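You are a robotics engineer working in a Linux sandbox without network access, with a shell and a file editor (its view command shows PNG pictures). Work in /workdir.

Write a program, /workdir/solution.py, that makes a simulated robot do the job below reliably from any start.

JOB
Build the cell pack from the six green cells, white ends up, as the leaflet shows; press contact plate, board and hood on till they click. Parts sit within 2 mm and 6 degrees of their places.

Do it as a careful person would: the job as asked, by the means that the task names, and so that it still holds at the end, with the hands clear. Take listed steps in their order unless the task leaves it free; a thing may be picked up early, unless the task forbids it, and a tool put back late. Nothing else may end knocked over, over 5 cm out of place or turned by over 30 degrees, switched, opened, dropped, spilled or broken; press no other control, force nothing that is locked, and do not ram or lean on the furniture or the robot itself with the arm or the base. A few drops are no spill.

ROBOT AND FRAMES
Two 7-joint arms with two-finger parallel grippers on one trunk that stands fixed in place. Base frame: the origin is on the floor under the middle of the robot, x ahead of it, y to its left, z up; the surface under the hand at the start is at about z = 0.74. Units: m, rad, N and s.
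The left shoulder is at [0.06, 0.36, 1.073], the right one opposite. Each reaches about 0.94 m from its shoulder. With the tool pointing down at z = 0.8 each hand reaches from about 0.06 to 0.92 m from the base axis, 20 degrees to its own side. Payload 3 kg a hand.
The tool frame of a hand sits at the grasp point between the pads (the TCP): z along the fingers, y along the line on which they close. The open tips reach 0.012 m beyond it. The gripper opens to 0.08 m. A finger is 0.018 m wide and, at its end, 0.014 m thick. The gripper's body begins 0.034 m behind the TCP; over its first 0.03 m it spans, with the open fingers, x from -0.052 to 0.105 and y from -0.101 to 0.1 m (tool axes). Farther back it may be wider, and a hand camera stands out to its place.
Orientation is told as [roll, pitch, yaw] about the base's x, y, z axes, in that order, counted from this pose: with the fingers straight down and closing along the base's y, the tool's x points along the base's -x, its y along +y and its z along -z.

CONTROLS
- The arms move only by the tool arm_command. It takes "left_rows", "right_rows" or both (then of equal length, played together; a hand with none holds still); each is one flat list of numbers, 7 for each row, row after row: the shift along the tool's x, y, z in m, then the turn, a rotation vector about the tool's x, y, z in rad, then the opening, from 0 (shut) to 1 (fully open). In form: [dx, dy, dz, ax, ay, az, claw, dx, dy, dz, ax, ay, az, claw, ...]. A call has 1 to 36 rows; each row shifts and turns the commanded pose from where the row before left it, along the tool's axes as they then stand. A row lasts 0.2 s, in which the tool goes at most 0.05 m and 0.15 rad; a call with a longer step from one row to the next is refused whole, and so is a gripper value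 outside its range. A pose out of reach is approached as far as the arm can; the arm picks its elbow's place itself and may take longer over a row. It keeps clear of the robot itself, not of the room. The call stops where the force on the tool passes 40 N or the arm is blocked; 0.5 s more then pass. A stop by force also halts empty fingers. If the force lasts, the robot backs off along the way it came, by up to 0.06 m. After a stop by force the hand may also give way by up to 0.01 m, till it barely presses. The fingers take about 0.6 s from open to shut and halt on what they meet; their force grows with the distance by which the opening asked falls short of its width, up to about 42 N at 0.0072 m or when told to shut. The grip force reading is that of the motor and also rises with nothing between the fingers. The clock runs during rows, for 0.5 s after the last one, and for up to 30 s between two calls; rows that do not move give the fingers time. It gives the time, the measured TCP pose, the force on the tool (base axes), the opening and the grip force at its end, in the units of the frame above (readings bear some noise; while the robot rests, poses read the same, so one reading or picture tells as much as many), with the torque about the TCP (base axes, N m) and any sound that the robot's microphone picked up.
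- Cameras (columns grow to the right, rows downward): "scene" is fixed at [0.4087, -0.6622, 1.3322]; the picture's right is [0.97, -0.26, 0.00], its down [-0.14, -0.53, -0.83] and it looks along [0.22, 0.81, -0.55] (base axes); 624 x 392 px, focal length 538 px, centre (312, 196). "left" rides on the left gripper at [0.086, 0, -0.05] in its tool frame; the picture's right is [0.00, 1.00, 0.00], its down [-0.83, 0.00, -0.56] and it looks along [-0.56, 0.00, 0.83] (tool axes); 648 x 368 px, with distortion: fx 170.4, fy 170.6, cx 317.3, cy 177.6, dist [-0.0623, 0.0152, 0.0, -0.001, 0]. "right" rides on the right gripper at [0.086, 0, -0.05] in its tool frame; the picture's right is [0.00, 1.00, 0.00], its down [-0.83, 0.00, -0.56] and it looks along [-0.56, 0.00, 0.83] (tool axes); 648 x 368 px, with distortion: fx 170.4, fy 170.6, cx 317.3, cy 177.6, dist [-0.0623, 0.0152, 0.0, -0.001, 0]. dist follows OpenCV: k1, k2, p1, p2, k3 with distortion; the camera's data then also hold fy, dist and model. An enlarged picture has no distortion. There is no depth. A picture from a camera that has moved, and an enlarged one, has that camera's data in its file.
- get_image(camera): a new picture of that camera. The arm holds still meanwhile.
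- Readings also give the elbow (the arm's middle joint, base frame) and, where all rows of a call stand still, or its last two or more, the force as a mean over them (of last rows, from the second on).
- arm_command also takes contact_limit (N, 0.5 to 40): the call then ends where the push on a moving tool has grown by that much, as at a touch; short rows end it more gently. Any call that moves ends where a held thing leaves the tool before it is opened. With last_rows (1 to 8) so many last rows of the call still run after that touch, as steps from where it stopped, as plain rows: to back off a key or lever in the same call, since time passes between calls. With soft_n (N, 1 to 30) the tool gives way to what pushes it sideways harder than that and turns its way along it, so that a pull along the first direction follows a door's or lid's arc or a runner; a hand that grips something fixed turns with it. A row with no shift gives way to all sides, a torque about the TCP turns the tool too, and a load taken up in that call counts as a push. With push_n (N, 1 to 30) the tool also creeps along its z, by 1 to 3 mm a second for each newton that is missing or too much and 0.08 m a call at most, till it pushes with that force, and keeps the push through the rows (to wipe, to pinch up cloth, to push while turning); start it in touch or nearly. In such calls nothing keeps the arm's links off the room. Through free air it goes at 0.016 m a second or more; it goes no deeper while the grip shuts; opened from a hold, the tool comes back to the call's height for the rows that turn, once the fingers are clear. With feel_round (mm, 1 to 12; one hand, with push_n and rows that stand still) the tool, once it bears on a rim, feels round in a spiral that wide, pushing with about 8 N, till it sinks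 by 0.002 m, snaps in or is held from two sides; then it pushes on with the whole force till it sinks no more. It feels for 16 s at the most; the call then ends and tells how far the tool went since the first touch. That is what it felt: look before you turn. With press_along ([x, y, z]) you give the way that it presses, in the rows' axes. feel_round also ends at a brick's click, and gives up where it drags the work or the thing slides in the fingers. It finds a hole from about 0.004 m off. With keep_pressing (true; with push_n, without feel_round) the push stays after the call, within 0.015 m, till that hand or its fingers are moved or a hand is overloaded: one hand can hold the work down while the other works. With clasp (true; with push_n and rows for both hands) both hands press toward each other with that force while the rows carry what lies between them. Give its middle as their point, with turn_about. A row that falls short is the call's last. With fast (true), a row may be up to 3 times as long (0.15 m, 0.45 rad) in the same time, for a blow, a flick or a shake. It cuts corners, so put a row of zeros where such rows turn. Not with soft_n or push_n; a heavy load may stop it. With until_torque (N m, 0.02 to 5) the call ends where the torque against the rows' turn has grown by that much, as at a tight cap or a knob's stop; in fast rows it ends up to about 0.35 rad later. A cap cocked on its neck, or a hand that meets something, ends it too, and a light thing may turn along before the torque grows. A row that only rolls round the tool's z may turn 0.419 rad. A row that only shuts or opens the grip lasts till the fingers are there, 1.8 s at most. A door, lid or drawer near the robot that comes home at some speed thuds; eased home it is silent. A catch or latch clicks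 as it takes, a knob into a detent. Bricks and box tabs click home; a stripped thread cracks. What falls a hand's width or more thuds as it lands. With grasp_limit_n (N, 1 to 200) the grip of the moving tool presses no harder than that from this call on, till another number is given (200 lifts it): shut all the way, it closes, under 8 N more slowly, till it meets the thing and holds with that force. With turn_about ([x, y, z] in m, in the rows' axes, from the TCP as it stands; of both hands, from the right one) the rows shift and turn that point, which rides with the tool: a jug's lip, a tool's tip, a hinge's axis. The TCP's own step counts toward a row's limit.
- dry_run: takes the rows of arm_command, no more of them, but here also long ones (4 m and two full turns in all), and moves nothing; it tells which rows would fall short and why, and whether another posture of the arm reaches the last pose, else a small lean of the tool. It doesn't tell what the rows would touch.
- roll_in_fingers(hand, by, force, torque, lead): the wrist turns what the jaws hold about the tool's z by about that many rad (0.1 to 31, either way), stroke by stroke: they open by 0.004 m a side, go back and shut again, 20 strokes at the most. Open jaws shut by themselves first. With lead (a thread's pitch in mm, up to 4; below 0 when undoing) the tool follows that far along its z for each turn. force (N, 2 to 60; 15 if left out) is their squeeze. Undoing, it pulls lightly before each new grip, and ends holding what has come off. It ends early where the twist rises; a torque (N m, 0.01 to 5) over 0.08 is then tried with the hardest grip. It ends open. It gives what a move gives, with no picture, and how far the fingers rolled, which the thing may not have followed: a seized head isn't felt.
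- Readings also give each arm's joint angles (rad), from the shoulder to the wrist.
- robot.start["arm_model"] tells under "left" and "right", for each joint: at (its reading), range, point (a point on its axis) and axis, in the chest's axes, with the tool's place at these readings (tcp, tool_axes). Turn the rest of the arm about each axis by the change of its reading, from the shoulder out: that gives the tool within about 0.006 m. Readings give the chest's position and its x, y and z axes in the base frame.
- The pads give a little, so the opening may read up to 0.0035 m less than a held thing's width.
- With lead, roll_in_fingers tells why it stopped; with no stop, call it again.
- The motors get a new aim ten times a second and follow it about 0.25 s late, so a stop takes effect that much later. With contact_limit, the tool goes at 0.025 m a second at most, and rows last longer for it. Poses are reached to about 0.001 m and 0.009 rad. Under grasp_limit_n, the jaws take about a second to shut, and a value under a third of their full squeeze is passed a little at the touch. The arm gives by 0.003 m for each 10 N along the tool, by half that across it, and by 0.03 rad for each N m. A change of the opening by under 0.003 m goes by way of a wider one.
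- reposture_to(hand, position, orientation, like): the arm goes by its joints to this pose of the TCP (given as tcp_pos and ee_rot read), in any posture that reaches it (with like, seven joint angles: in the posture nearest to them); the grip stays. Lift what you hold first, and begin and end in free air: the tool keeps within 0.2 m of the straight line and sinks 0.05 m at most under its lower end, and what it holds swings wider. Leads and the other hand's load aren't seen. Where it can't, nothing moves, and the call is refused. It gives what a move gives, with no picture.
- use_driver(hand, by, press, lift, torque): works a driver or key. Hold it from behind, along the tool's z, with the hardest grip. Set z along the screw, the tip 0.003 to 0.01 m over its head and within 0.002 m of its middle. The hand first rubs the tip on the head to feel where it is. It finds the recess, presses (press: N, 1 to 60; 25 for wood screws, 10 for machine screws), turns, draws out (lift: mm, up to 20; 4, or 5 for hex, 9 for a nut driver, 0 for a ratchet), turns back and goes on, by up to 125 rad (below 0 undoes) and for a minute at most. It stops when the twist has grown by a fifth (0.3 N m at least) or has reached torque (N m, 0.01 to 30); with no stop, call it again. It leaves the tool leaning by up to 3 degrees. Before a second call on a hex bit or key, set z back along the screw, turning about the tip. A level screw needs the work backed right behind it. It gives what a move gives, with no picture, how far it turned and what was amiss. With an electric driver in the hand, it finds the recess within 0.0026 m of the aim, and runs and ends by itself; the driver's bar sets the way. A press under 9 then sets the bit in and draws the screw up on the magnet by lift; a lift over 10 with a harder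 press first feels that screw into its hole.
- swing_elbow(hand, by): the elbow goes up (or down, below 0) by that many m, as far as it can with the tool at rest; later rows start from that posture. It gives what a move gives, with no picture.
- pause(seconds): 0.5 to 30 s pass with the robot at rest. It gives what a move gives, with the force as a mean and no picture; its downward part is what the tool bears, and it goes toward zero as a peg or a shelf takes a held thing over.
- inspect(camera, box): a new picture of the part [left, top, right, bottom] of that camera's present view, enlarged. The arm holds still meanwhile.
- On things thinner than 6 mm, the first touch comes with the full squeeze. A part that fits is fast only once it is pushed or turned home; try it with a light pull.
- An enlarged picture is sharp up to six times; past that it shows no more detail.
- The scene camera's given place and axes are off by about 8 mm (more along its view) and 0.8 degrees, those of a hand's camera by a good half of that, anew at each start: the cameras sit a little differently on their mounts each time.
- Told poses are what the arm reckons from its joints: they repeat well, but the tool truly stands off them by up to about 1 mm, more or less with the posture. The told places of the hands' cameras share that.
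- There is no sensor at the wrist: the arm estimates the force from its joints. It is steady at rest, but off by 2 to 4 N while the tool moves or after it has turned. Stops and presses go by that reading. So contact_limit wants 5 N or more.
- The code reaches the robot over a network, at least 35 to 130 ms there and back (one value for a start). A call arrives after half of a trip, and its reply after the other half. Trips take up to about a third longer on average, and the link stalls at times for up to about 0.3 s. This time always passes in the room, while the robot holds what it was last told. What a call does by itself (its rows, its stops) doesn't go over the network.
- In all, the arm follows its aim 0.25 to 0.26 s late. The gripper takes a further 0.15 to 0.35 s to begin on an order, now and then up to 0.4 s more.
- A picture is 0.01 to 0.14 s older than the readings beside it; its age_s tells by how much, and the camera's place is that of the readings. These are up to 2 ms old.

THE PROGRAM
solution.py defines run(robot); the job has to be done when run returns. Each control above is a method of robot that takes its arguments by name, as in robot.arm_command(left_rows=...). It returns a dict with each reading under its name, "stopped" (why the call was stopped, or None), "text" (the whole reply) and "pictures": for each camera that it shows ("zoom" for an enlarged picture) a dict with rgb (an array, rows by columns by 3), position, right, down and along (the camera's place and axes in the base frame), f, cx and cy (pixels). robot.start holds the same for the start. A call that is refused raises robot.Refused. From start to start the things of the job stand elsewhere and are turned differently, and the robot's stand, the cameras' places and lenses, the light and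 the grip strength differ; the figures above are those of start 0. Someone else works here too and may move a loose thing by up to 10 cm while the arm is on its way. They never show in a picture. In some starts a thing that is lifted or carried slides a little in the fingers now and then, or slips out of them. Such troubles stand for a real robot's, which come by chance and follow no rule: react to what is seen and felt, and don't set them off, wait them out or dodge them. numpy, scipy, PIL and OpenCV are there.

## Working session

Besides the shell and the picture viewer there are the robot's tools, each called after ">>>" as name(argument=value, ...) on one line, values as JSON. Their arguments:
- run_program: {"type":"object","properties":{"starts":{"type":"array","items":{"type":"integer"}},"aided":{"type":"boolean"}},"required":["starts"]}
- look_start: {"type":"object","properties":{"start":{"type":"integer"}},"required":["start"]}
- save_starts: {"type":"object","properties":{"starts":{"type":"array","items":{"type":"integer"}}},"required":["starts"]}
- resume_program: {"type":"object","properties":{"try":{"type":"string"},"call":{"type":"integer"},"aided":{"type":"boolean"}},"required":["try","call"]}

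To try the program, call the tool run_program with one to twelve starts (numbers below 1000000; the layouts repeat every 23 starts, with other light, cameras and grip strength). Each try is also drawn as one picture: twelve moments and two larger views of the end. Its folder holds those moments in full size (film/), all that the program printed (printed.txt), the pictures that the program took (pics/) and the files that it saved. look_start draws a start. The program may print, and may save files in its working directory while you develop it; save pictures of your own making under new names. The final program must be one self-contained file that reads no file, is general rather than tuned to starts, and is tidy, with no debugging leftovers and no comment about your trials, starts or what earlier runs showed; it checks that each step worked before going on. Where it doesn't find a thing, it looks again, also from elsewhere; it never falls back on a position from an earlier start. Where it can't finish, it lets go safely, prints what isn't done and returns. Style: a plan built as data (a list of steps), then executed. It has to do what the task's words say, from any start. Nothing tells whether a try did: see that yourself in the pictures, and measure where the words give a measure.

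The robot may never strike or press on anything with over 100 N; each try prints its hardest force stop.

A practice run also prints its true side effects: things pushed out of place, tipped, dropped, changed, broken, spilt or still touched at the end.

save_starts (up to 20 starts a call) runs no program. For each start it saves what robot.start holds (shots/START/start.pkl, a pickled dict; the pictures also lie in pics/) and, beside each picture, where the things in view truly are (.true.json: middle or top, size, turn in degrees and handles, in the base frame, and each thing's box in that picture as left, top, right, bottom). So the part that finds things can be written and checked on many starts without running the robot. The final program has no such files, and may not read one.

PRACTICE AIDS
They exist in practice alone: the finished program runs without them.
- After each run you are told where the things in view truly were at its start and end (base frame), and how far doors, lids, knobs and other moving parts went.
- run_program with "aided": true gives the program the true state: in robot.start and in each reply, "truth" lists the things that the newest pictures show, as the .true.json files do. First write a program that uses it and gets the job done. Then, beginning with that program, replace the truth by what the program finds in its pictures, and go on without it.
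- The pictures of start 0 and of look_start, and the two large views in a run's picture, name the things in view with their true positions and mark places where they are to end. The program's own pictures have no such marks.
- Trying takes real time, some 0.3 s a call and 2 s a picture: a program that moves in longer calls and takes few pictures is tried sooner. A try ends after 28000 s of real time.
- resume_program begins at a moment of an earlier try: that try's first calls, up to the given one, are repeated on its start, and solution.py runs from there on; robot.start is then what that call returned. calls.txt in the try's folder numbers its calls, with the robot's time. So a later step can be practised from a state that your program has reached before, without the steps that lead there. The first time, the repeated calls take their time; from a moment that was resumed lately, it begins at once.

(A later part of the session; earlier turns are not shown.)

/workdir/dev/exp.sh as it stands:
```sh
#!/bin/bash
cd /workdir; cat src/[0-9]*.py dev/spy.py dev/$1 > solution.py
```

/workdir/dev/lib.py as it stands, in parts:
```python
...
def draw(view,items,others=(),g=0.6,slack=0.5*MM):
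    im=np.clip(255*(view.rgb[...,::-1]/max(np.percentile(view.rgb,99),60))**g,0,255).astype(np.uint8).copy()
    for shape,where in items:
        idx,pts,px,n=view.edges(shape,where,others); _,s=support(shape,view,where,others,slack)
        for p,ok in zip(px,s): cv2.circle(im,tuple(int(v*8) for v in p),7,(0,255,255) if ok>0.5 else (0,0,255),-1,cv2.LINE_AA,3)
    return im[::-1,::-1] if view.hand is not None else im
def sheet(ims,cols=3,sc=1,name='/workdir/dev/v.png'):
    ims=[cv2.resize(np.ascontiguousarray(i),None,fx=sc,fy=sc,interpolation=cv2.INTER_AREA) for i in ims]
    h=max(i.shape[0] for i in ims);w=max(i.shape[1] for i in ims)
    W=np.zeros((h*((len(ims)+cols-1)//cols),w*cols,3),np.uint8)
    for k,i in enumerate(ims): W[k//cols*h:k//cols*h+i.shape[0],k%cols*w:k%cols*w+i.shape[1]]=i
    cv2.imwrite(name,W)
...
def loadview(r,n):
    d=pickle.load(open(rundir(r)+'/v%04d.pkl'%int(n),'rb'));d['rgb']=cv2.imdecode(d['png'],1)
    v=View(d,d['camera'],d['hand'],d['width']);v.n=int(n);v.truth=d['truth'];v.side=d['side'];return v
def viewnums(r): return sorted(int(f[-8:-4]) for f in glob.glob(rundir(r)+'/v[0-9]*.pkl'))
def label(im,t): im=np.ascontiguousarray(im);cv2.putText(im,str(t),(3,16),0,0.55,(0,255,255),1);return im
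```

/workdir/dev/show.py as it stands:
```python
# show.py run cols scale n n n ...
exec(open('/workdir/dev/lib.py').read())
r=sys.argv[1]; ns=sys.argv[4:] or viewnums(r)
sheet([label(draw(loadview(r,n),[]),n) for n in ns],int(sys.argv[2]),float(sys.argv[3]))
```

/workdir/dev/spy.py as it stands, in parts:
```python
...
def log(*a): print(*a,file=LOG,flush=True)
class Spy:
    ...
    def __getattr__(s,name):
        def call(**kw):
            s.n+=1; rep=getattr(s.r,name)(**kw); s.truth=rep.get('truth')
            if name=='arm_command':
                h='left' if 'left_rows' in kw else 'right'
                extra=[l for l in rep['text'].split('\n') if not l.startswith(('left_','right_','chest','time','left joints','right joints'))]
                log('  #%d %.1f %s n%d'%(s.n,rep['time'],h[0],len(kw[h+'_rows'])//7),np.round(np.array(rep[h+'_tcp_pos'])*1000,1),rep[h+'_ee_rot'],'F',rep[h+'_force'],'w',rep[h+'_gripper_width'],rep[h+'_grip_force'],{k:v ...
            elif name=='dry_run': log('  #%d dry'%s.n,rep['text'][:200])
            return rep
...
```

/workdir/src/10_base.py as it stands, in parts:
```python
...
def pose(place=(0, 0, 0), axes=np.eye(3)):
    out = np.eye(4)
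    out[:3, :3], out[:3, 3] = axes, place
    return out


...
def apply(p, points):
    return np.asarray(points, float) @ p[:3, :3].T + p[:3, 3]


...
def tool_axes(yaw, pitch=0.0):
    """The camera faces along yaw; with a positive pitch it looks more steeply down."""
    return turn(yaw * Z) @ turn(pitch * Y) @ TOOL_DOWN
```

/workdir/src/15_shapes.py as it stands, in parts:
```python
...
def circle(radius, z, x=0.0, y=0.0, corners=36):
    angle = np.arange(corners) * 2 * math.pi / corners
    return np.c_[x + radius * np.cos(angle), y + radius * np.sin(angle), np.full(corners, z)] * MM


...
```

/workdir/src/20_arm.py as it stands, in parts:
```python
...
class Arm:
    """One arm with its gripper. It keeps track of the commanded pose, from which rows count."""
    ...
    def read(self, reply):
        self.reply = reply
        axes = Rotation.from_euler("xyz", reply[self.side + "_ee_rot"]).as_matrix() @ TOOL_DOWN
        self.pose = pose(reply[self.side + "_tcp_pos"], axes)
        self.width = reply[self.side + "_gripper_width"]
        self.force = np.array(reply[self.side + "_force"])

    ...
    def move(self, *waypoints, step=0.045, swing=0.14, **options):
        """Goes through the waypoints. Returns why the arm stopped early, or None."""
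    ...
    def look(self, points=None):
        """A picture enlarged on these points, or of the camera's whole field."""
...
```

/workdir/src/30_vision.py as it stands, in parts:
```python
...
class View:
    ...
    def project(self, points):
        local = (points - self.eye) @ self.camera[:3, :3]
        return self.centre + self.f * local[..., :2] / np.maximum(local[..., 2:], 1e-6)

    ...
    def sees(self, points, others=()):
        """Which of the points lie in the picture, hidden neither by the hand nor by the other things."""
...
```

```bash
cd /workdir/runs/008_start2; n=$(grep -n 'see cell \[580' log.txt | cut -d: -f1); sed -n "$n,+32p" log.txt | cut -c1-260; grep '^  #' log.txt | grep -i 'sound\|click\|stop\|heard\|thud' | cut -c1-300; grep -B1 '^held' log.txt | grep look | tr '\n' ' '
```

```text
see cell [580.5 133.0 740.5] yaw 1.1 tilt 0.0 0.99
  #29 45.0 l n2 [580.5 132.6 831. ] [-0.003, 0.004, -0.417] F [-2.2, -0.4, 2.1] w 0.0362 0.0  
  #30 46.1 l n3 [580.5 132.8 831.5] [0.002, -0.003, -0.408] F [-2.5, -0.9, 1.4] w 0.0362 0.1  
  #31 47.1 l n2 [580.8 132.6 807.1] [0.002, -0.003, -0.408] F [-1.3, -1.7, 1.8] w 0.0362 0.1  
  #32 48.2 l n1 [580.8 132.6 807.1] [0.0, -0.003, -0.408] F [-0.8, -1.7, 1.5] w 0.0173 29.2  
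  #33 49.4 l n3 [580.4 133.  826.8] [0.002, -0.003, -0.408] F [-1.4, -0.8, -1.0] w 0.0173 28.6  
  #34 51.8 l n9 [430.8  20.5 906.9] [0.005, -0.003, -0.295] F [-1.6, -0.5, 2.5] w 0.0173 29.3  
  #35 look f=555
held [-0.6 0.0 -66.6] yaw 24.4 tilt 0.2 -> [-0.1 0.0 -66.9] yaw 24.5 tilt 0.8 0.48
  #36 look f=673
see tray [419.8 -0.3 740.5] yaw -89.8 tilt 0.1 0.98
  #37 52.7 l n1 [431.2  20.9 906.7] [-0.002, 0.012, -0.297] F [-1.8, -0.9, 1.0] w 0.0173 28.6  
  #38 53.9 l n3 [431.6  20.7 836.5] [0.0, 0.014, -0.298] F [-0.8, -0.4, 3.5] w 0.0173 29.1  
  #39 55.0 l n1 [431.8  20.5 824.2] [0.0, 0.016, -0.298] F [-0.3, 0.4, -0.4] w 0.0173 29.1 {'contact_limit': 7} 
DOWN [ 0.4163 -0.3692 12.5502]
  #40 56.6 l n1 [431.7  20.5 824.2] [0.0, 0.016, -0.298] F [-0.4, 0.5, 0.0] w 0.0303 0.0  
  #41 57.6 l n2 [431.1  20.4 859.9] [0.0, 0.014, -0.298] F [-0.6, -0.7, -4.1] w 0.0303 0.0  
  #42 look f=536
see tray [419.7 -0.3 740.5] yaw -89.2 tilt 0.1 0.96
  #43 look f=816
see cell [430.0 22.3 745.7] yaw 9.3 tilt 0.7 0.94
REL [-22.5 10.6 5.2] yaw 98.5 tilt 0.8
  #44 60.4 l n10 [707.2 112.1 850.6] [0.002, 0.0, -0.363] F [-1.1, 0.5, -1.7] w 0.0363 0.1  
  #45 look f=826
see cell [707.3 112.6 740.5] yaw -102.3 tilt 0.0 0.98
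  #46 61.4 l n2 [706.8 112.8 831.8] [0.002, 0.0, -0.363] F [-0.7, -0.1, -1.7] w 0.0363 0.1  
  #47 62.4 l n2 [707.2 112.8 806.2] [0.002, 0.0, -0.363] F [-0.6, 1.0, -0.5] w 0.0363 0.0  
  #48 63.6 l n1 [707.5 112.8 806.5] [0.002, 0.0, -0.363] F [-0.2, 1.0, -1.3] w 0.0173 29.1  
  #49 64.7 l n3 [707.4 112.7 826.9] [0.002, -0.002, -0.363] F [-1.4, 0.2, -2.3] w 0.0 21.0  
  #50 65.5 l n11 [707.7 112.8 828. ] [0.002, -0.003, -0.361] F [-1.6, -1.0, -2.4] w 0.0 21.7  stopped in row 1 (left hand): the held thing left the tool; the commanded pose is now the measured one
  #51 look f=580
held [-0.2 0.0 -66.0] yaw -81.5 tilt 0.1 -> [-0.6 -0.3 -71.4] yaw -81.5 tilt 1.7 0.77
  #52 look f=906
  #23 36.1 l n1 [419.5   0.2 791.1] [0.001, 0.002, 3.138] F [-0.3, -1.1, 1.2] w 0.0271 28.9 {'contact_limit': 6} stopped in row 1 (left hand): the force on the tool changed by as much as was asked; the commanded pose now lies on the row's line, as far along as the tool got
  #50 65.5 l n11 [707.7 112.8 828. ] [0.002, -0.003, -0.361] F [-1.6, -1.0, -2.4] w 0.0 21.7  stopped in row 1 (left hand): the held thing left the tool; the commanded pose is now the measured one
  #168 196.8 r n15 [416.9  41.7 853.5] [-0.003, 0.0, 1.568] F [2.0, -1.4, 1.7] w 0.0 22.8  stopped in row 15 (right hand): the held thing left the tool; the commanded pose is now the measured one
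  #176 203.4 r n1 [418.1   4.  823.4] [-0.002, -0.014, 1.569] F [-0.1, 0.8, 1.4] w 0.0 22.5 {'contact_limit': 7} stopped in row 1 (right hand): the force on the tool changed by as much as was asked; the commanded pose now lies on the row's line, as far along as the tool got
  #183 213.8 r n1 [417.2   3.2 823.6] [-0.003, -0.012, 1.571] F [-1.2, 0.0, -0.4] w 0.0 17.1 {'contact_limit': 6} stopped in row 1 (right hand): the force on the tool changed by as much as was asked; the commanded pose now lies on the row's line, as far along as the tool got
  #184 215.1 r n10 [418.9   4.1 823.7] [-0.012, -0.014, 1.571] F [-0.2, 0.8, 2.4] w 0.0138 1.3 {'push_n': 30} stops so far: 1, the hardest at 40 N | stopped in row 4 (right hand): the force on the tool passed its limit at 40 N (the readings are from after the stop); the commanded pose is now the mea
  #185 216.9 r n6 [418.3   4.3 824. ] [-0.01, -0.014, 1.571] F [-1.2, -0.3, 1.0] w 0.0001 0.3 {'push_n': 3} stops so far: 1, the hardest at 40 N
  #186 217.7 r n1 [418.6   3.7 858.8] [-0.01, -0.016, 1.571] F [-0.6, 0.4, -1.5] w 0.0 0.1  stops so far: 1, the hardest at 40 N
  #187 219.4 r n1 [418.2   4.3 859. ] [-0.01, -0.016, 1.571] F [-1.4, 0.5, -1.3] w 0.08 0.1  stops so far: 1, the hardest at 40 N
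  #190 224.8 r n23 [ 606.8 -120.1  849.3] [0.0, 0.002, -1.147] F [-3.3, -0.1, -3.9] w 0.06 0.1  stops so far: 1, the hardest at 40 N
  #192 226.1 r n3 [ 606.8 -120.   779.9] [0.0, 0.002, -1.147] F [-3.7, -0.2, -3.8] w 0.06 0.1  stops so far: 1, the hardest at 40 N
  #193 227.1 r n2 [ 606.5 -119.6  754.5] [0.0, 0.002, -1.147] F [-2.1, 0.1, -2.2] w 0.06 0.1  stops so far: 1, the hardest at 40 N
  #194 228.9 r n1 [ 606.4 -119.9  754.5] [0.0, 0.002, -1.147] F [-2.6, 0.2, -2.7] w 0.0442 28.9  stops so far: 1, the hardest at 40 N
  #195 230.1 r n3 [ 607.2 -119.6  774.5] [0.0, 0.002, -1.147] F [-3.0, -1.2, -4.0] w 0.0442 29.1  stops so far: 1, the hardest at 40 N
  #196 233.7 r n15 [457.6  -1.  854. ] [-0.002, 0.003, -0.032] F [-1.9, 0.1, -2.8] w 0.0442 29.1  stops so far: 1, the hardest at 40 N
  #199 234.7 r n1 [416.9   1.3 853.9] [0.002, -0.035, -0.045] F [-1.6, 0.7, -3.2] w 0.0442 29.3  stops so far: 1, the hardest at 40 N
  #200 235.6 r n2 [416.2   1.7 837.8] [0.002, -0.033, -0.043] F [-1.7, -0.5, -2.0] w 0.0442 29.0  stops so far: 1, the hardest at 40 N
  #201 236.6 r n1 [416.5   1.6 826.8] [0.002, -0.033, -0.045] F [0.6, -0.5, 0.4] w 0.0442 28.9 {'contact_limit': 7} stops so far: 1, the hardest at 40 N
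  #202 239.2 r n10 [417.7   2.8 825.6] [0.002, -0.037, -0.045] F [-2.7, -2.0, 19.8] w 0.0442 29.0 {'push_n': 20} stops so far: 1, the hardest at 40 N
  #203 240.9 r n6 [416.4   1.8 825.6] [0.004, -0.033, -0.044] F [-0.6, 0.0, 3.8] w 0.0442 28.8 {'push_n': 3} stops so far: 1, the hardest at 40 N
  #204 242.8 r n1 [416.3   1.7 825.5] [0.002, -0.032, -0.044] F [-0.4, 1.0, -0.8] w 0.0522 0.0  stops so far: 1, the hardest at 40 N
  #205 243.8 r n2 [416.8   1.  858.1] [0.002, -0.033, -0.045] F [-0.8, 0.5, -0.9] w 0.0522 0.1  stops so far: 1, the hardest at 40 N
  #206 245.4 r n1 [417.    1.4 858.7] [0.002, -0.033, -0.045] F [-0.9, 0.4, -0.9] w 0.0 22.1  stops so far: 1, the hardest at 40 N
  #207 246.1 r n1 [417.1   0.4 843.5] [0.002, -0.032, -0.045] F [-1.4, 0.2, 0.4] w 0.0 22.5  stops so far: 1, the hardest at 40 N
  #208 247.7 r n1 [417.7   0.6 828.2] [0.002, -0.033, -0.045] F [-0.4, 0.9, 1.3] w 0.0 23.2 {'contact_limit': 6} stops so far: 1, the hardest at 40 N | stopped in row 1 (right hand): the force on the tool changed by as much as was asked; the commanded pose now lies on the row's line, as far along as
  #209 250.3 r n10 [419.3   2.3 827.6] [0.005, -0.047, -0.045] F [-4.2, -4.3, 29.3] w 0.0 22.8 {'push_n': 30} stops so far: 1, the hardest at 40 N
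  #210 252.0 r n6 [418.2   1.4 827.7] [0.004, -0.035, -0.045] F [0.6, -0.7, 3.3] w 0.0 23.0 {'push_n': 3} stops so far: 1, the hardest at 40 N
  #211 252.8 r n1 [417.6   0.3 857.4] [0.002, -0.033, -0.045] F [0.3, 0.2, -1.4] w 0.0 22.9  stops so far: 1, the hardest at 40 N
  #212 254.3 r n1 [417.6   0.5 858.4] [0.002, -0.03, -0.045] F [0.5, 0.7, -0.3] w 0.0796 0.0  stops so far: 1, the hardest at 40 N
  #215 257.6 r n12 [ 360.8 -380.5  999.5] [-0.004, 0.002, 0.003] F [1.7, 1.0, -0.8] w 0.0796 0.2  stops so far: 1, the hardest at 40 N
  #216 261.7 l n16 [759.4  32.  849.6] [0.005, 0.0, 0.176] F [0.6, -0.1, 0.0] w 0.0663 0.0  stops so far: 1, the hardest at 40 N
  #218 262.8 l n2 [759.9  31.9 836.9] [0.005, -0.002, 0.176] F [1.7, -1.2, -1.2] w 0.0663 0.0  stops so far: 1, the hardest at 40 N
  #219 264.0 l n3 [759.6  31.4 837.6] [-0.002, -0.002, 0.169] F [0.4, -0.9, -0.9] w 0.0663 0.1  stops so far: 1, the hardest at 40 N
  #220 265.1 l n3 [759.2  31.1 837.1] [-0.002, -0.002, 0.169] F [-0.4, -1.0, 0.2] w 0.0663 0.1  stops so far: 1, the hardest at 40 N
  #221 266.1 l n2 [759.6  31.3 812.7] [-0.002, -0.002, 0.169] F [0.6, 0.5, 0.2] w 0.0663 0.0  stops so far: 1, the hardest at 40 N
  #222 267.8 l n1 [759.5  31.3 812.5] [-0.002, -0.002, 0.169] F [0.7, 0.5, -0.2] w 0.0498 29.1  stops so far: 1, the hardest at 40 N
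  #223 268.9 l n3 [759.2  30.5 831.9] [-0.002, -0.002, 0.169] F [1.2, -1.2, -2.1] w 0.0498 29.2  stops so far: 1, the hardest at 40 N
  #224 272.9 l n17 [417.2 -38.1 911.9] [0.0, -0.003, -1.55] F [-0.6, 0.6, -2.0] w 0.0498 28.9  stops so far: 1, the hardest at 40 N
  #227 273.9 l n1 [416.7   2.7 911.4] [-0.007, -0.007, -1.536] F [-0.7, -1.7, -0.9] w 0.0498 29.1  stops so far: 1, the hardest at 40 N
  #228 274.8 l n2 [417.5   2.7 897. ] [-0.007, -0.007, -1.536] F [-0.1, -1.3, -0.6] w 0.0498 29.4  stops so far: 1, the hardest at 40 N
  #229 276.0 l n3 [417.5   2.7 897.4] [0.002, -0.005, -1.536] F [-0.6, -0.6, -1.3] w 0.0498 28.9  stops so far: 1, the hardest at 40 N
  #230 277.2 l n3 [417.    4.1 896.9] [-0.007, -0.007, -1.536] F [-0.4, -0.9, -2.3] w 0.0498 28.7  stops so far: 1, the hardest at 40 N
  #231 278.3 l n3 [417.4   2.4 897.4] [0.002, -0.005, -1.536] F [-0.7, -0.5, -1.5] w 0.0498 28.7  stops so far: 1, the hardest at 40 N
  #232 279.5 l n3 [417.9   3.8 897.1] [-0.007, -0.007, -1.536] F [0.2, 0.1, -1.1] w 0.0498 29.1  stops so far: 1, the hardest at 40 N
  #233 281.0 l n2 [417.5   3.6 883.7] [-0.007, -0.007, -1.536] F [1.1, 0.6, -0.2] w 0.0498 29.1 {'contact_limit': 7} stops so far: 1, the hardest at 40 N | stopped in row 1 (left hand): the force on the tool changed by as much as was asked; the commanded pose now lies on the row's line, as far along
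  #234 283.6 l n10 [418.9   2.4 883.1] [0.009, -0.007, -1.534] F [-2.2, 2.8, 17.4] w 0.0498 29.0 {'push_n': 20} stops so far: 1, the hardest at 40 N
  #235 285.4 l n6 [418.2   3.1 883.6] [-0.003, -0.01, -1.536] F [2.0, 1.0, 2.7] w 0.0498 29.8 {'push_n': 3} stops so far: 1, the hardest at 40 N
  #236 286.5 l n1 [417.9   3.2 881.9] [-0.003, -0.01, -1.536] F [1.7, 0.3, 0.0] w 0.0658 0.3  stops so far: 1, the hardest at 40 N
  #237 287.5 l n2 [417.4   3.2 858.4] [-0.001, -0.01, -1.536] F [-0.1, -0.2, -0.8] w 0.0658 0.0  stops so far: 1, the hardest at 40 N
  #238 289.1 l n1 [417.5   3.3 858.3] [-0.003, -0.01, -1.536] F [-0.1, -0.2, -1.4] w 0.0 22.6  stops so far: 1, the hardest at 40 N
  #239 289.8 l n1 [416.3   2.9 840.3] [-0.001, -0.01, -1.536] F [0.1, -0.1, -1.6] w 0.0 22.8  stops so far: 1, the hardest at 40 N
  #240 290.9 l n1 [416.8   3.  839.4] [-0.003, -0.01, -1.536] F [-0.1, 1.2, 0.3] w 0.0 22.8 {'contact_limit': 6} heard: snap | stops so far: 1, the hardest at 40 N | stopped in row 1 (left hand): the force on the tool changed by as much as was asked; the commanded pose now lies on the row's line, as
  #241 293.4 l n10 [417.5   1.9 838.6] [0.003, -0.01, -1.534] F [-5.4, 6.9, 31.4] w 0.0 22.6 {'push_n': 30} stops so far: 1, the hardest at 40 N
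  #242 295.2 l n6 [417.2   3.  839.1] [-0.002, -0.01, -1.536] F [0.0, -0.3, 3.6] w 0.0 23.0 {'push_n': 3} stops so far: 1, the hardest at 40 N
  #243 295.9 l n1 [417.    3.7 858.8] [-0.003, -0.01, -1.536] F [0.9, 1.7, 1.6] w 0.0 23.3  stops so far: 1, the hardest at 40 N
  #244 297.3 l n1 [416.9   3.5 859. ] [-0.003, -0.01, -1.536] F [1.2, 2.1, 1.9] w 0.0796 0.2  stops so far: 1, the hardest at 40 N
  #22 look f=405   #35 look f=555   #51 look f=580   #75 look f=531   #94 look f=555   #116 look f=545   #138 look f=581   #169 look f=542   #197 look f=645   #225 look f=350 
```

```bash
cd /workdir/dev; sed -i "s/'left joints','right joints'))/'left joints','right joints','stops so far'))/; s/' | '.join(extra))/' | '.join(e.split('; the commanded')[0].replace('the force on the tool changed by as much as was asked','touch') for e in extra))/" spy.py; python3 show.py 8 3 0.85 35 36 43 51 138 139 197 198 225
```

```text
(no output)
```

View /workdir/dev/v.png

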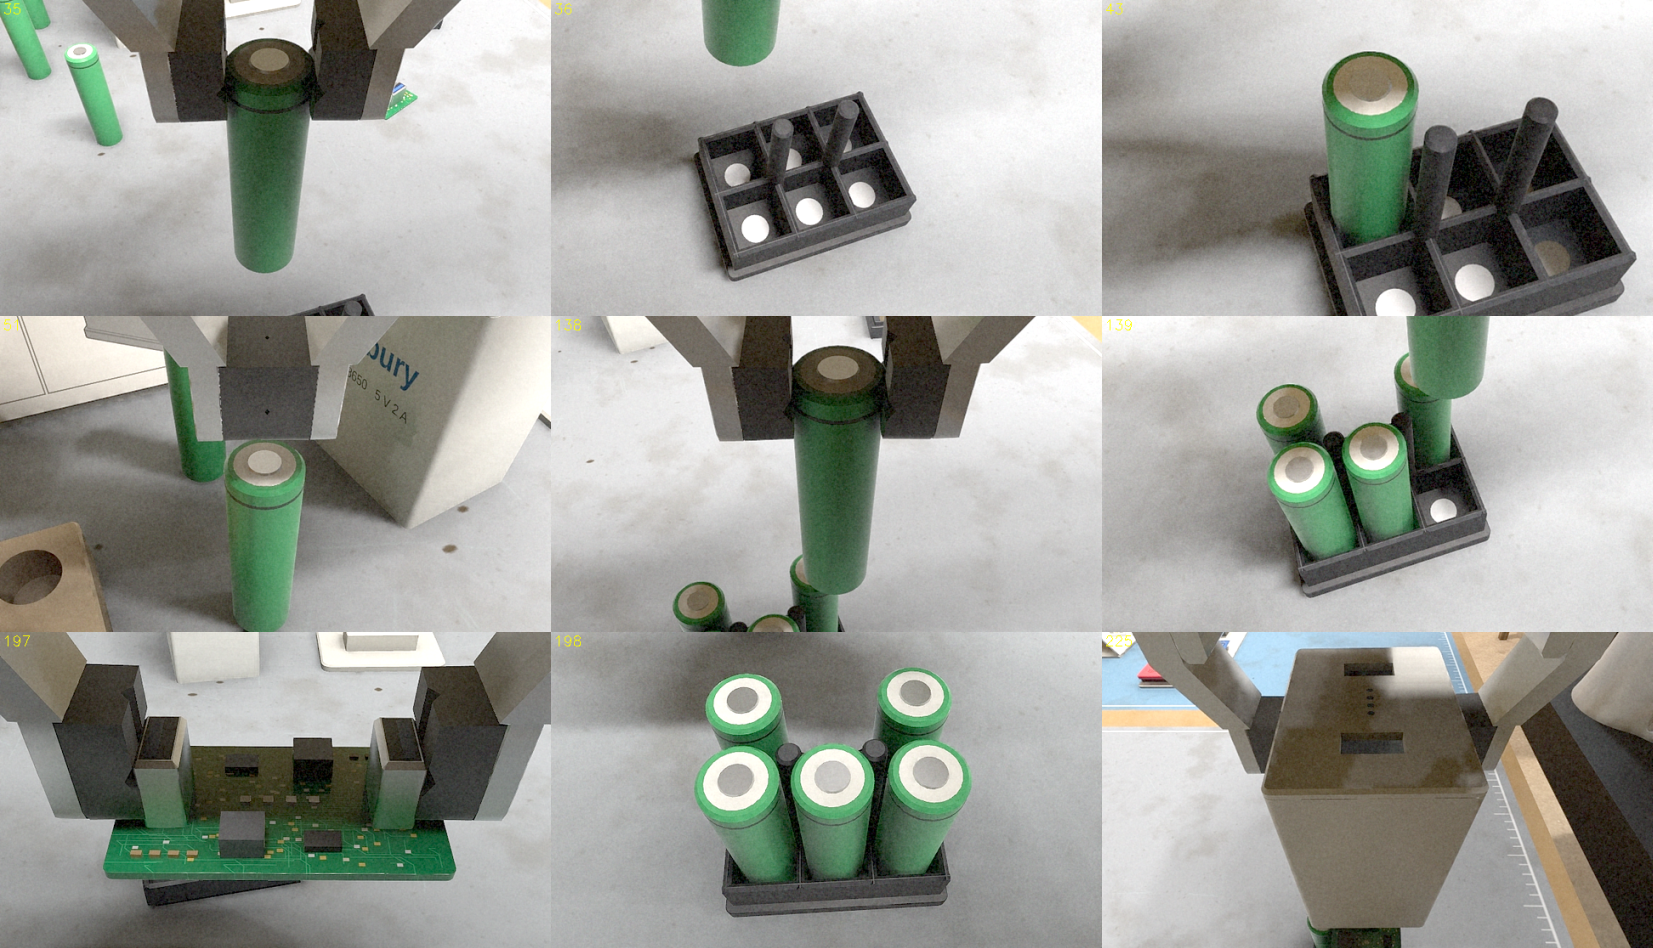

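```bash
cd /workdir
cat > dev/e3.py <<'E'
def run(robot):
    robot=Spy(robot)
    A={h:Arm(robot,h) for h in ('left','right')}
    park=lambda a:a.move(pose([0.36,0.38*a.sign,1.0],tool_axes(0)))
    park(A['right'])
    for h,S in (('left',[(0.52,0.10,0),(0.68,0.28,0),(0.52,0.38,0),(0.36,0.30,-0.4)]),('right',[(0.36,-0.22,0.4),(0.68,-0.05,0),(0.52,-0.2,0)])):
        a=A[h]
        for x,y,yaw in S:
            G=pose([x,y,1.0],tool_axes(yaw));a.move(G,G)
            a.look(apply(a.pose@a.mount,[[-.95,-.78,1],[.95,.33,1]]))
            if x==0.52: a.look()
        park(a)
E
dev/exp.sh e3.py
```

```text
(no output)
```

>>> run_program(starts=[1,3,5,7,8,11,13,14])

```text
start 1: the program ran to its end; ended at 20 s after 20 calls; force stops 0; side effects: none; picture: runs/009_start1/film.png
truly, at the start (base frame, m): cell tray middle [0.73, 0.058, 0.772], turned -50.0 degrees; green cell middle [0.839, 0.284, 0.773], turned 79.0 degrees; green cell middle [0.82, 0.383, 0.773], turned -156.0 degrees; green cell middle [0.839, 0.161, 0.773], turned 147.0 degrees; green cell middle [0.694, 0.376, 0.773], turned 133.0 degrees; green cell middle [0.636, 0.108, 0.773], turned -126.0 degrees; green cell middle [0.658, 0.186, 0.773], turned 137.0 degrees; contact plate middle [0.549, -0.021, 0.746], turned 57.0 degrees; usb board middle [0.756, -0.092, 0.749], turned -18.0 degrees; case hood middle [0.725, -0.197, 0.78], turned 64.0 degrees; dead cell middle [0.736, 0.322, 0.778], turned -90.0 degrees; board rest middle [0.815, -0.097, 0.747], turned -74.0 degrees; cell stand middle [0.76, 0.25, 0.749], turned -90.0 degrees; dead cell middle [0.784, 0.226, 0.778], turned -90.0 degrees
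truly, at the end (base frame, m): cell tray middle [0.73, 0.058, 0.772], turned -50.0 degrees; green cell middle [0.839, 0.284, 0.773], turned 79.0 degrees; green cell middle [0.82, 0.383, 0.773], turned -156.0 degrees; green cell middle [0.839, 0.161, 0.773], turned 147.0 degrees; green cell middle [0.694, 0.376, 0.773], turned 133.0 degrees; green cell middle [0.636, 0.108, 0.773], turned -126.0 degrees; green cell middle [0.658, 0.186, 0.773], turned 137.0 degrees; contact plate middle [0.549, -0.021, 0.746], turned 57.0 degrees; usb board middle [0.756, -0.092, 0.749], turned -18.0 degrees; case hood middle [0.725, -0.197, 0.78], turned 64.0 degrees; dead cell middle [0.736, 0.322, 0.778], turned -90.0 degrees

start 3: the program ran to its end; ended at 20 s after 20 calls; force stops 0; side effects: none; picture: runs/009_start3/film.png
truly, at the start (base frame, m): cell tray middle [0.771, 0.114, 0.772], turned -157.0 degrees; green cell middle [0.851, 0.348, 0.773], turned -56.0 degrees; green cell middle [0.585, 0.015, 0.773], turned 109.0 degrees; green cell middle [0.659, 0.223, 0.773], turned -102.0 degrees; green cell middle [0.734, 0.179, 0.773], turned 97.0 degrees; green cell middle [0.594, 0.104, 0.773], turned 62.0 degrees; green cell middle [0.641, 0.151, 0.773], turned -123.0 degrees; contact plate middle [0.709, -0.042, 0.746], turned 135.0 degrees; usb board middle [0.744, -0.025, 0.755], turned -92.0 degrees; case hood middle [0.552, -0.084, 0.78], turned 159.0 degrees; battery cover middle [0.75, -0.386, 0.755], turned -90.0 degrees; dead cell middle [0.736, 0.372, 0.778], turned -90.0 degrees; wide parts rest middle [0.75, -0.47, 0.746], turned -90.0 degrees; circuit board middle [0.75, -0.47, 0.755], turned -90.0 degrees; board rest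 middle [0.81, -0.025, 0.747], turned -90.0 degrees; dead cell middle [0.784, 0.276, 0.778], turned -90.0 degrees
truly, at the end (base frame, m): cell tray middle [0.771, 0.114, 0.772], turned -157.0 degrees; green cell middle [0.851, 0.348, 0.773], turned -56.0 degrees; green cell middle [0.585, 0.015, 0.773], turned 109.0 degrees; green cell middle [0.659, 0.223, 0.773], turned -102.0 degrees; green cell middle [0.734, 0.179, 0.773], turned 97.0 degrees; green cell middle [0.594, 0.104, 0.773], turned 62.0 degrees; green cell middle [0.641, 0.151, 0.773], turned -123.0 degrees; contact plate middle [0.709, -0.042, 0.746], turned 135.0 degrees; usb board middle [0.744, -0.025, 0.755], turned -92.0 degrees; case hood middle [0.552, -0.084, 0.78], turned 159.0 degrees; dead cell middle [0.736, 0.372, 0.778], turned -90.0 degrees

start 5: the program ran to its end; ended at 20 s after 20 calls; force stops 0; side effects: none; picture: runs/009_start5/film.png
truly, at the start (base frame, m): cell tray middle [0.692, 0.094, 0.772], turned -84.0 degrees; green cell middle [0.539, 0.323, 0.773], turned 35.0 degrees; green cell middle [0.848, 0.352, 0.773], turned -88.0 degrees; green cell middle [0.903, 0.288, 0.773], turned 162.0 degrees; green cell middle [0.585, 0.32, 0.773], turned 15.0 degrees; green cell middle [0.618, 0.108, 0.773], turned -127.0 degrees; green cell middle [0.495, 0.201, 0.773], turned -116.0 degrees; contact plate middle [0.589, -0.157, 0.746], turned -162.0 degrees; usb board middle [0.554, -0.011, 0.746], turned 43.0 degrees; case hood middle [0.677, -0.046, 0.78], turned -95.0 degrees; dead cell middle [0.686, 0.372, 0.778], turned -90.0 degrees; cell stand middle [0.71, 0.3, 0.749], turned -90.0 degrees; dead cell middle [0.734, 0.276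, 0.778], turned -90.0 degrees; board rest middle [0.76, -0.025, 0.747], turned -90.0 degrees; leaflet middle [0.908, -0.008, 0.873], turned -92.0 degrees; battery cover middle [0.7, -0.386, 0.755], turned -90.0 degrees
truly, at the end (base frame, m): cell tray middle [0.692, 0.094, 0.772], turned -84.0 degrees; green cell middle [0.539, 0.323, 0.773], turned 35.0 degrees; green cell middle [0.848, 0.352, 0.773], turned -88.0 degrees; green cell middle [0.903, 0.288, 0.773], turned 162.0 degrees; green cell middle [0.585, 0.32, 0.773], turned 15.0 degrees; green cell middle [0.618, 0.108, 0.773], turned -127.0 degrees; green cell middle [0.495, 0.201, 0.773], turned -116.0 degrees; contact plate middle [0.589, -0.157, 0.746], turned -162.0 degrees; usb board middle [0.554, -0.011, 0.746], turned 43.0 degrees; case hood middle [0.677, -0.046, 0.78], turned -95.0 degrees; dead cell middle [0.686, 0.372, 0.778], turned -90.0 degrees; battery cover middle [0.7, -0.386, 0.755], turned -90.0 degrees; circuit board middle [0.7, -0.47, 0.755], turned -90.0 degrees; wide parts rest middle [0.7, -0.47, 0.746], turned -90.0 degrees; cell stand middle [0.71, 0.3, 0.749], turned -90.0 degrees; dead cell middle [0.734, 0.276, 0.778], turned -90.0 degrees

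start 7: the program ran to its end; ended at 20 s after 20 calls; force stops 0; side effects: none; picture: runs/009_start7/film.png
truly, at the start (base frame, m): cell tray middle [0.746, 0.063, 0.772], turned -12.0 degrees; green cell middle [0.661, 0.031, 0.773], turned -53.0 degrees; green cell middle [0.8, -0.112, 0.773], turned -131.0 degrees; green cell middle [0.891, 0.102, 0.773], turned -26.0 degrees; green cell middle [0.658, 0.135, 0.773], turned -47.0 degrees; green cell middle [0.937, 0.324, 0.773], turned -1.0 degrees; green cell middle [0.82, 0.095, 0.773], turned -108.0 degrees; contact plate middle [0.705, -0.057, 0.746], turned -89.0 degrees; usb board middle [0.711, -0.03, 0.759], turned -105.0 degrees; case hood middle [0.762, -0.195, 0.78], turned -24.0 degrees; dead cell middle [0.786, 0.322, 0.778], turned -90.0 degrees; battery cover middle [0.8, -0.436, 0.755], turned -90.0 degrees; dead cell middle [0.834, 0.226, 0.778], turned -90.0 degrees; cell stand middle [0.81, 0.25, 0.749], turned -90.0 degrees
truly, at the end (base frame, m): cell tray middle [0.746, 0.063, 0.772], turned -12.0 degrees; green cell middle [0.661, 0.031, 0.773], turned -53.0 degrees; green cell middle [0.8, -0.112, 0.773], turned -131.0 degrees; green cell middle [0.891, 0.102, 0.773], turned -26.0 degrees; green cell middle [0.658, 0.135, 0.773], turned -47.0 degrees; green cell middle [0.937, 0.324, 0.773], turned -1.0 degrees; green cell middle [0.82, 0.095, 0.773], turned -108.0 degrees; contact plate middle [0.705, -0.057, 0.746], turned -89.0 degrees; usb board middle [0.711, -0.03, 0.759], turned -105.0 degrees; case hood middle [0.762, -0.195, 0.78], turned -24.0 degrees

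start 8: the program ran to its end; ended at 21 s after 20 calls; force stops 0; side effects: none; picture: runs/009_start8/film.png
truly, at the start (base frame, m): cell tray middle [0.678, 0.008, 0.772], turned 116.0 degrees; green cell middle [0.621, 0.113, 0.773], turned -61.0 degrees; green cell middle [0.621, 0.236, 0.773], turned -33.0 degrees; green cell middle [0.784, 0.037, 0.773], turned 4.0 degrees; green cell middle [0.674, 0.164, 0.773], turned -164.0 degrees; green cell middle [0.81, 0.382, 0.773], turned -127.0 degrees; green cell middle [0.849, 0.311, 0.773], turned 122.0 degrees; contact plate middle [0.844, -0.213, 0.746], turned -62.0 degrees; usb board middle [0.739, -0.08, 0.749], turned 90.0 degrees; case hood middle [0.729, -0.248, 0.78], turned 163.0 degrees; board rest middle [0.728, -0.137, 0.747], turned -97.0 degrees; dead cell middle [0.736, 0.322, 0.778], turned -90.0 degrees; dead cell middle [0.784, 0.226, 0.778], turned -90.0 degrees; cell stand middle [0.76, 0.25, 0.749], turned -90.0 degrees; battery cover middle [0.75, -0.436, 0.755], turned -90.0 degrees; leaflet middle [0.979, 0.06, 0.873], turned -90.0 degrees
truly, at the end (base frame, m): cell tray middle [0.678, 0.008, 0.772], turned 116.0 degrees; green cell middle [0.621, 0.113, 0.773], turned -61.0 degrees; green cell middle [0.621, 0.236, 0.773], turned -33.0 degrees; green cell middle [0.784, 0.037, 0.773], turned 4.0 degrees; green cell middle [0.674, 0.164, 0.773], turned -164.0 degrees; green cell middle [0.81, 0.382, 0.773], turned -127.0 degrees; green cell middle [0.849, 0.311, 0.773], turned 122.0 degrees; contact plate middle [0.844, -0.213, 0.746], turned -62.0 degrees; usb board middle [0.739, -0.08, 0.749], turned 90.0 degrees; case hood middle [0.729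, -0.248, 0.78], turned 163.0 degrees; dead cell middle [0.736, 0.322, 0.778], turned -90.0 degrees

start 11: the program ran to its end; ended at 19 s after 20 calls; force stops 0; side effects: none; picture: runs/009_start11/film.png
truly, at the start (base frame, m): cell tray middle [0.485, 0.147, 0.772], turned 41.0 degrees; green cell middle [0.666, 0.033, 0.773], turned -151.0 degrees; green cell middle [0.782, 0.11, 0.773], turned -169.0 degrees; green cell middle [0.555, 0.245, 0.773], turned -174.0 degrees; green cell middle [0.737, 0.017, 0.773], turned -18.0 degrees; green cell middle [0.783, 0.325, 0.773], turned 24.0 degrees; green cell middle [0.547, 0.047, 0.773], turned -56.0 degrees; contact plate middle [0.643, -0.048, 0.746], turned -107.0 degrees; usb board middle [0.781, -0.129, 0.754], turned -180.0 degrees; case hood middle [0.642, -0.231, 0.78], turned -167.0 degrees; dead cell middle [0.686, 0.322, 0.778], turned -90.0 degrees; dead cell middle [0.734, 0.226, 0.778], turned -90.0 degrees; cell stand middle [0.71, 0.25, 0.749], turned -90.0 degrees; board rest middle [0.751, -0.108, 0.746], turned -90.0 degrees; battery cover middle [0.7, -0.436, 0.755], turned -90.0 degrees; leaflet middle [0.929, 0.06, 0.873], turned -90.0 degrees
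truly, at the end (base frame, m): cell tray middle [0.485, 0.147, 0.772], turned 41.0 degrees; green cell middle [0.666, 0.033, 0.773], turned -151.0 degrees; green cell middle [0.782, 0.11, 0.773], turned -169.0 degrees; green cell middle [0.555, 0.245, 0.773], turned -174.0 degrees; green cell middle [0.737, 0.017, 0.773], turned -18.0 degrees; green cell middle [0.783, 0.325, 0.773], turned 24.0 degrees; green cell middle [0.547, 0.047, 0.773], turned -56.0 degrees; contact plate middle [0.643, -0.048, 0.746], turned -107.0 degrees; usb board middle [0.781, -0.129, 0.754], turned -180.0 degrees; case hood middle [0.642, -0.231, 0.78], turned -167.0 degrees; dead cell middle [0.686, 0.322, 0.778], turned -90.0 degrees; battery cover middle [0.7, -0.436, 0.755], turned -90.0 degrees; circuit board middle [0.7, -0.52, 0.755], turned -90.0 degrees; wide parts rest middle [0.7, -0.52, 0.746], turned -90.0 degrees; cell stand middle [0.71, 0.25, 0.749], turned -90.0 degrees

start 13: the program ran to its end; ended at 20 s after 20 calls; force stops 0; side effects: none; picture: runs/009_start13/film.png
truly, at the start (base frame, m): cell tray middle [0.676, -0.169, 0.772], turned -85.0 degrees; green cell middle [0.641, 0.059, 0.773], turned 84.0 degrees; green cell middle [0.696, 0.195, 0.773], turned -15.0 degrees; green cell middle [0.738, 0.175, 0.773], turned 16.0 degrees; green cell middle [0.616, 0.411, 0.773], turned -2.0 degrees; green cell middle [0.762, 0.538, 0.773], turned -69.0 degrees; green cell middle [0.51, 0.227, 0.773], turned -102.0 degrees; contact plate middle [0.611, 0.152, 0.746], turned 123.0 degrees; usb board middle [0.661, -0.016, 0.746], turned 146.0 degrees; case hood middle [0.754, -0.082, 0.78], turned -178.0 degrees; battery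 cover middle [0.7, -0.336, 0.755], turned -90.0 degrees; dead cell middle [0.686, 0.422, 0.778], turned -90.0 degrees; circuit board middle [0.7, -0.42, 0.755], turned -90.0 degrees; wide parts rest middle [0.7, -0.42, 0.746], turned -90.0 degrees; dead cell middle [0.734, 0.326, 0.778], turned -90.0 degrees; cell stand middle [0.71, 0.35, 0.749], turned -90.0 degrees
truly, at the end (base frame, m): cell tray middle [0.676, -0.169, 0.772], turned -85.0 degrees; green cell middle [0.641, 0.059, 0.773], turned 84.0 degrees; green cell middle [0.696, 0.195, 0.773], turned -15.0 degrees; green cell middle [0.738, 0.175, 0.773], turned 16.0 degrees; green cell middle [0.616, 0.411, 0.773], turned -2.0 degrees; green cell middle [0.762, 0.538, 0.773], turned -69.0 degrees; green cell middle [0.51, 0.227, 0.773], turned -102.0 degrees; contact plate middle [0.611, 0.152, 0.746], turned 123.0 degrees; usb board middle [0.661, -0.016, 0.746], turned 146.0 degrees; case hood middle [0.754, -0.082, 0.78], turned -178.0 degrees; dead cell middle [0.686, 0.422, 0.778], turned -90.0 degrees; battery cover middle [0.7, -0.336, 0.755], turned -90.0 degrees; circuit board middle [0.7, -0.42, 0.755], turned -90.0 degrees; wide parts rest middle [0.7, -0.42, 0.746], turned -90.0 degrees; cell stand middle [0.71, 0.35, 0.749], turned -90.0 degrees; key mat middle [0.7, -0.5, 0.755], turned -90.0 degrees

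start 14: the program ran to its end; ended at 21 s after 20 calls; force stops 0; side effects: none; picture: runs/009_start14/film.png
truly, at the start (base frame, m): cell tray middle [0.575, 0.1, 0.772], turned 18.0 degrees; green cell middle [0.534, 0.329, 0.773], turned 70.0 degrees; green cell middle [0.689, 0.179, 0.773], turned 112.0 degrees; green cell middle [0.77, 0.099, 0.773], turned -125.0 degrees; green cell middle [0.682, 0.466, 0.773], turned 33.0 degrees; green cell middle [0.538, 0.394, 0.773], turned 63.0 degrees; green cell middle [0.718, 0.125, 0.773], turned 48.0 degrees; contact plate middle [0.582, 0.219, 0.746], turned 104.0 degrees; usb board middle [0.551, 0.184, 0.755], turned -114.0 degrees; case hood middle [0.716, -0.15, 0.78], turned -71.0 degrees; dead cell middle [0.686, 0.372, 0.778], turned -90.0 degrees; cell stand middle [0.71, 0.3, 0.749], turned -90.0 degrees; dead cell middle [0.734, 0.276, 0.778], turned -90.0 degrees; board rest middle [0.76, -0.025, 0.747], turned -90.0 degrees
truly, at the end (base frame, m): cell tray middle [0.575, 0.1, 0.772], turned 18.0 degrees; green cell middle [0.534, 0.329, 0.773], turned 70.0 degrees; green cell middle [0.689, 0.179, 0.773], turned 112.0 degrees; green cell middle [0.77, 0.099, 0.773], turned -125.0 degrees; green cell middle [0.682, 0.466, 0.773], turned 33.0 degrees; green cell middle [0.538, 0.394, 0.773], turned 63.0 degrees; green cell middle [0.718, 0.125, 0.773], turned 48.0 degrees; contact plate middle [0.582, 0.219, 0.746], turned 104.0 degrees; usb board middle [0.551, 0.184, 0.755], turned -114.0 degrees; case hood middle [0.716, -0.15, 0.78], turned -71.0 degrees; dead cell middle [0.686, 0.372, 0.778], turned -90.0 degrees; battery cover middle [0.7, -0.386, 0.755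], turned -90.0 degrees; circuit board middle [0.7, -0.47, 0.755], turned -90.0 degrees; wide parts rest middle [0.7, -0.47, 0.746], turned -90.0 degrees; cell stand middle [0.71, 0.3, 0.749], turned -90.0 degrees; dead cell middle [0.734, 0.276, 0.778], turned -90.0 degrees
```

```bash
cd /workdir/dev
sed -i "s|^def rundir.*|def rundir(r): a=str(r).split('_'); return glob.glob('/workdir/runs/%03d_start%s'%(int(a[0]),a[1] if len(a)>1 else '*'))[0]|" lib.py
cat > t1.py <<'E'
exec(open('lib.py').read())
ims=[]
V=[loadview('9_7',n) for n in viewnums('9_7')]
ims=[label(draw(v,[]),v.n) for v in V if v.f>200][:6]
def ortho(V):
    xs,ys=np.meshgrid(np.arange(1.3,0.1,-0.0033),np.arange(0.9,-0.8,-0.0033),indexing='ij');P=np.c_[xs.ravel(),ys.ravel(),np.full(xs.size,.74)]
    L=[]
    for v in V:
        q=v.project(P).astype(np.float32).reshape(*xs.shape,2);im=cv2.remap(v.rgb,q,None,cv2.INTER_LINEAR);im[~v.sees(P).reshape(xs.shape)]=np.nan;L.append(im)
    im=np.nan_to_num(np.nanmedian(L,axis=0))[...,::-1];im=np.clip(255*(im/200)**.7,0,255).astype(np.uint8).copy()
    for x in np.arange(.2,1.3,.1):
        for y in np.arange(-.7,.9,.1): cv2.circle(im,(int((.9-y)/.0033),int((1.3-x)/.0033)),1,(0,0,255) if abs(y)<.01 or abs(x-.5)<.01 else (0,255,255),-1)
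    return im
for s in (7,13,1): ims.append(ortho([v for v in [loadview('9_%d'%s,n) for n in viewnums('9_%d'%s)] if v.f<200]))
sheet(ims,3,0.95)
E
python3 t1.py 2>&1 | grep -v Warn
```

```text
  im=np.nan_to_num(np.nanmedian(L,axis=0))[...,::-1];im=np.clip(255*(im/200)**.7,0,255).astype(np.uint8).copy()
```

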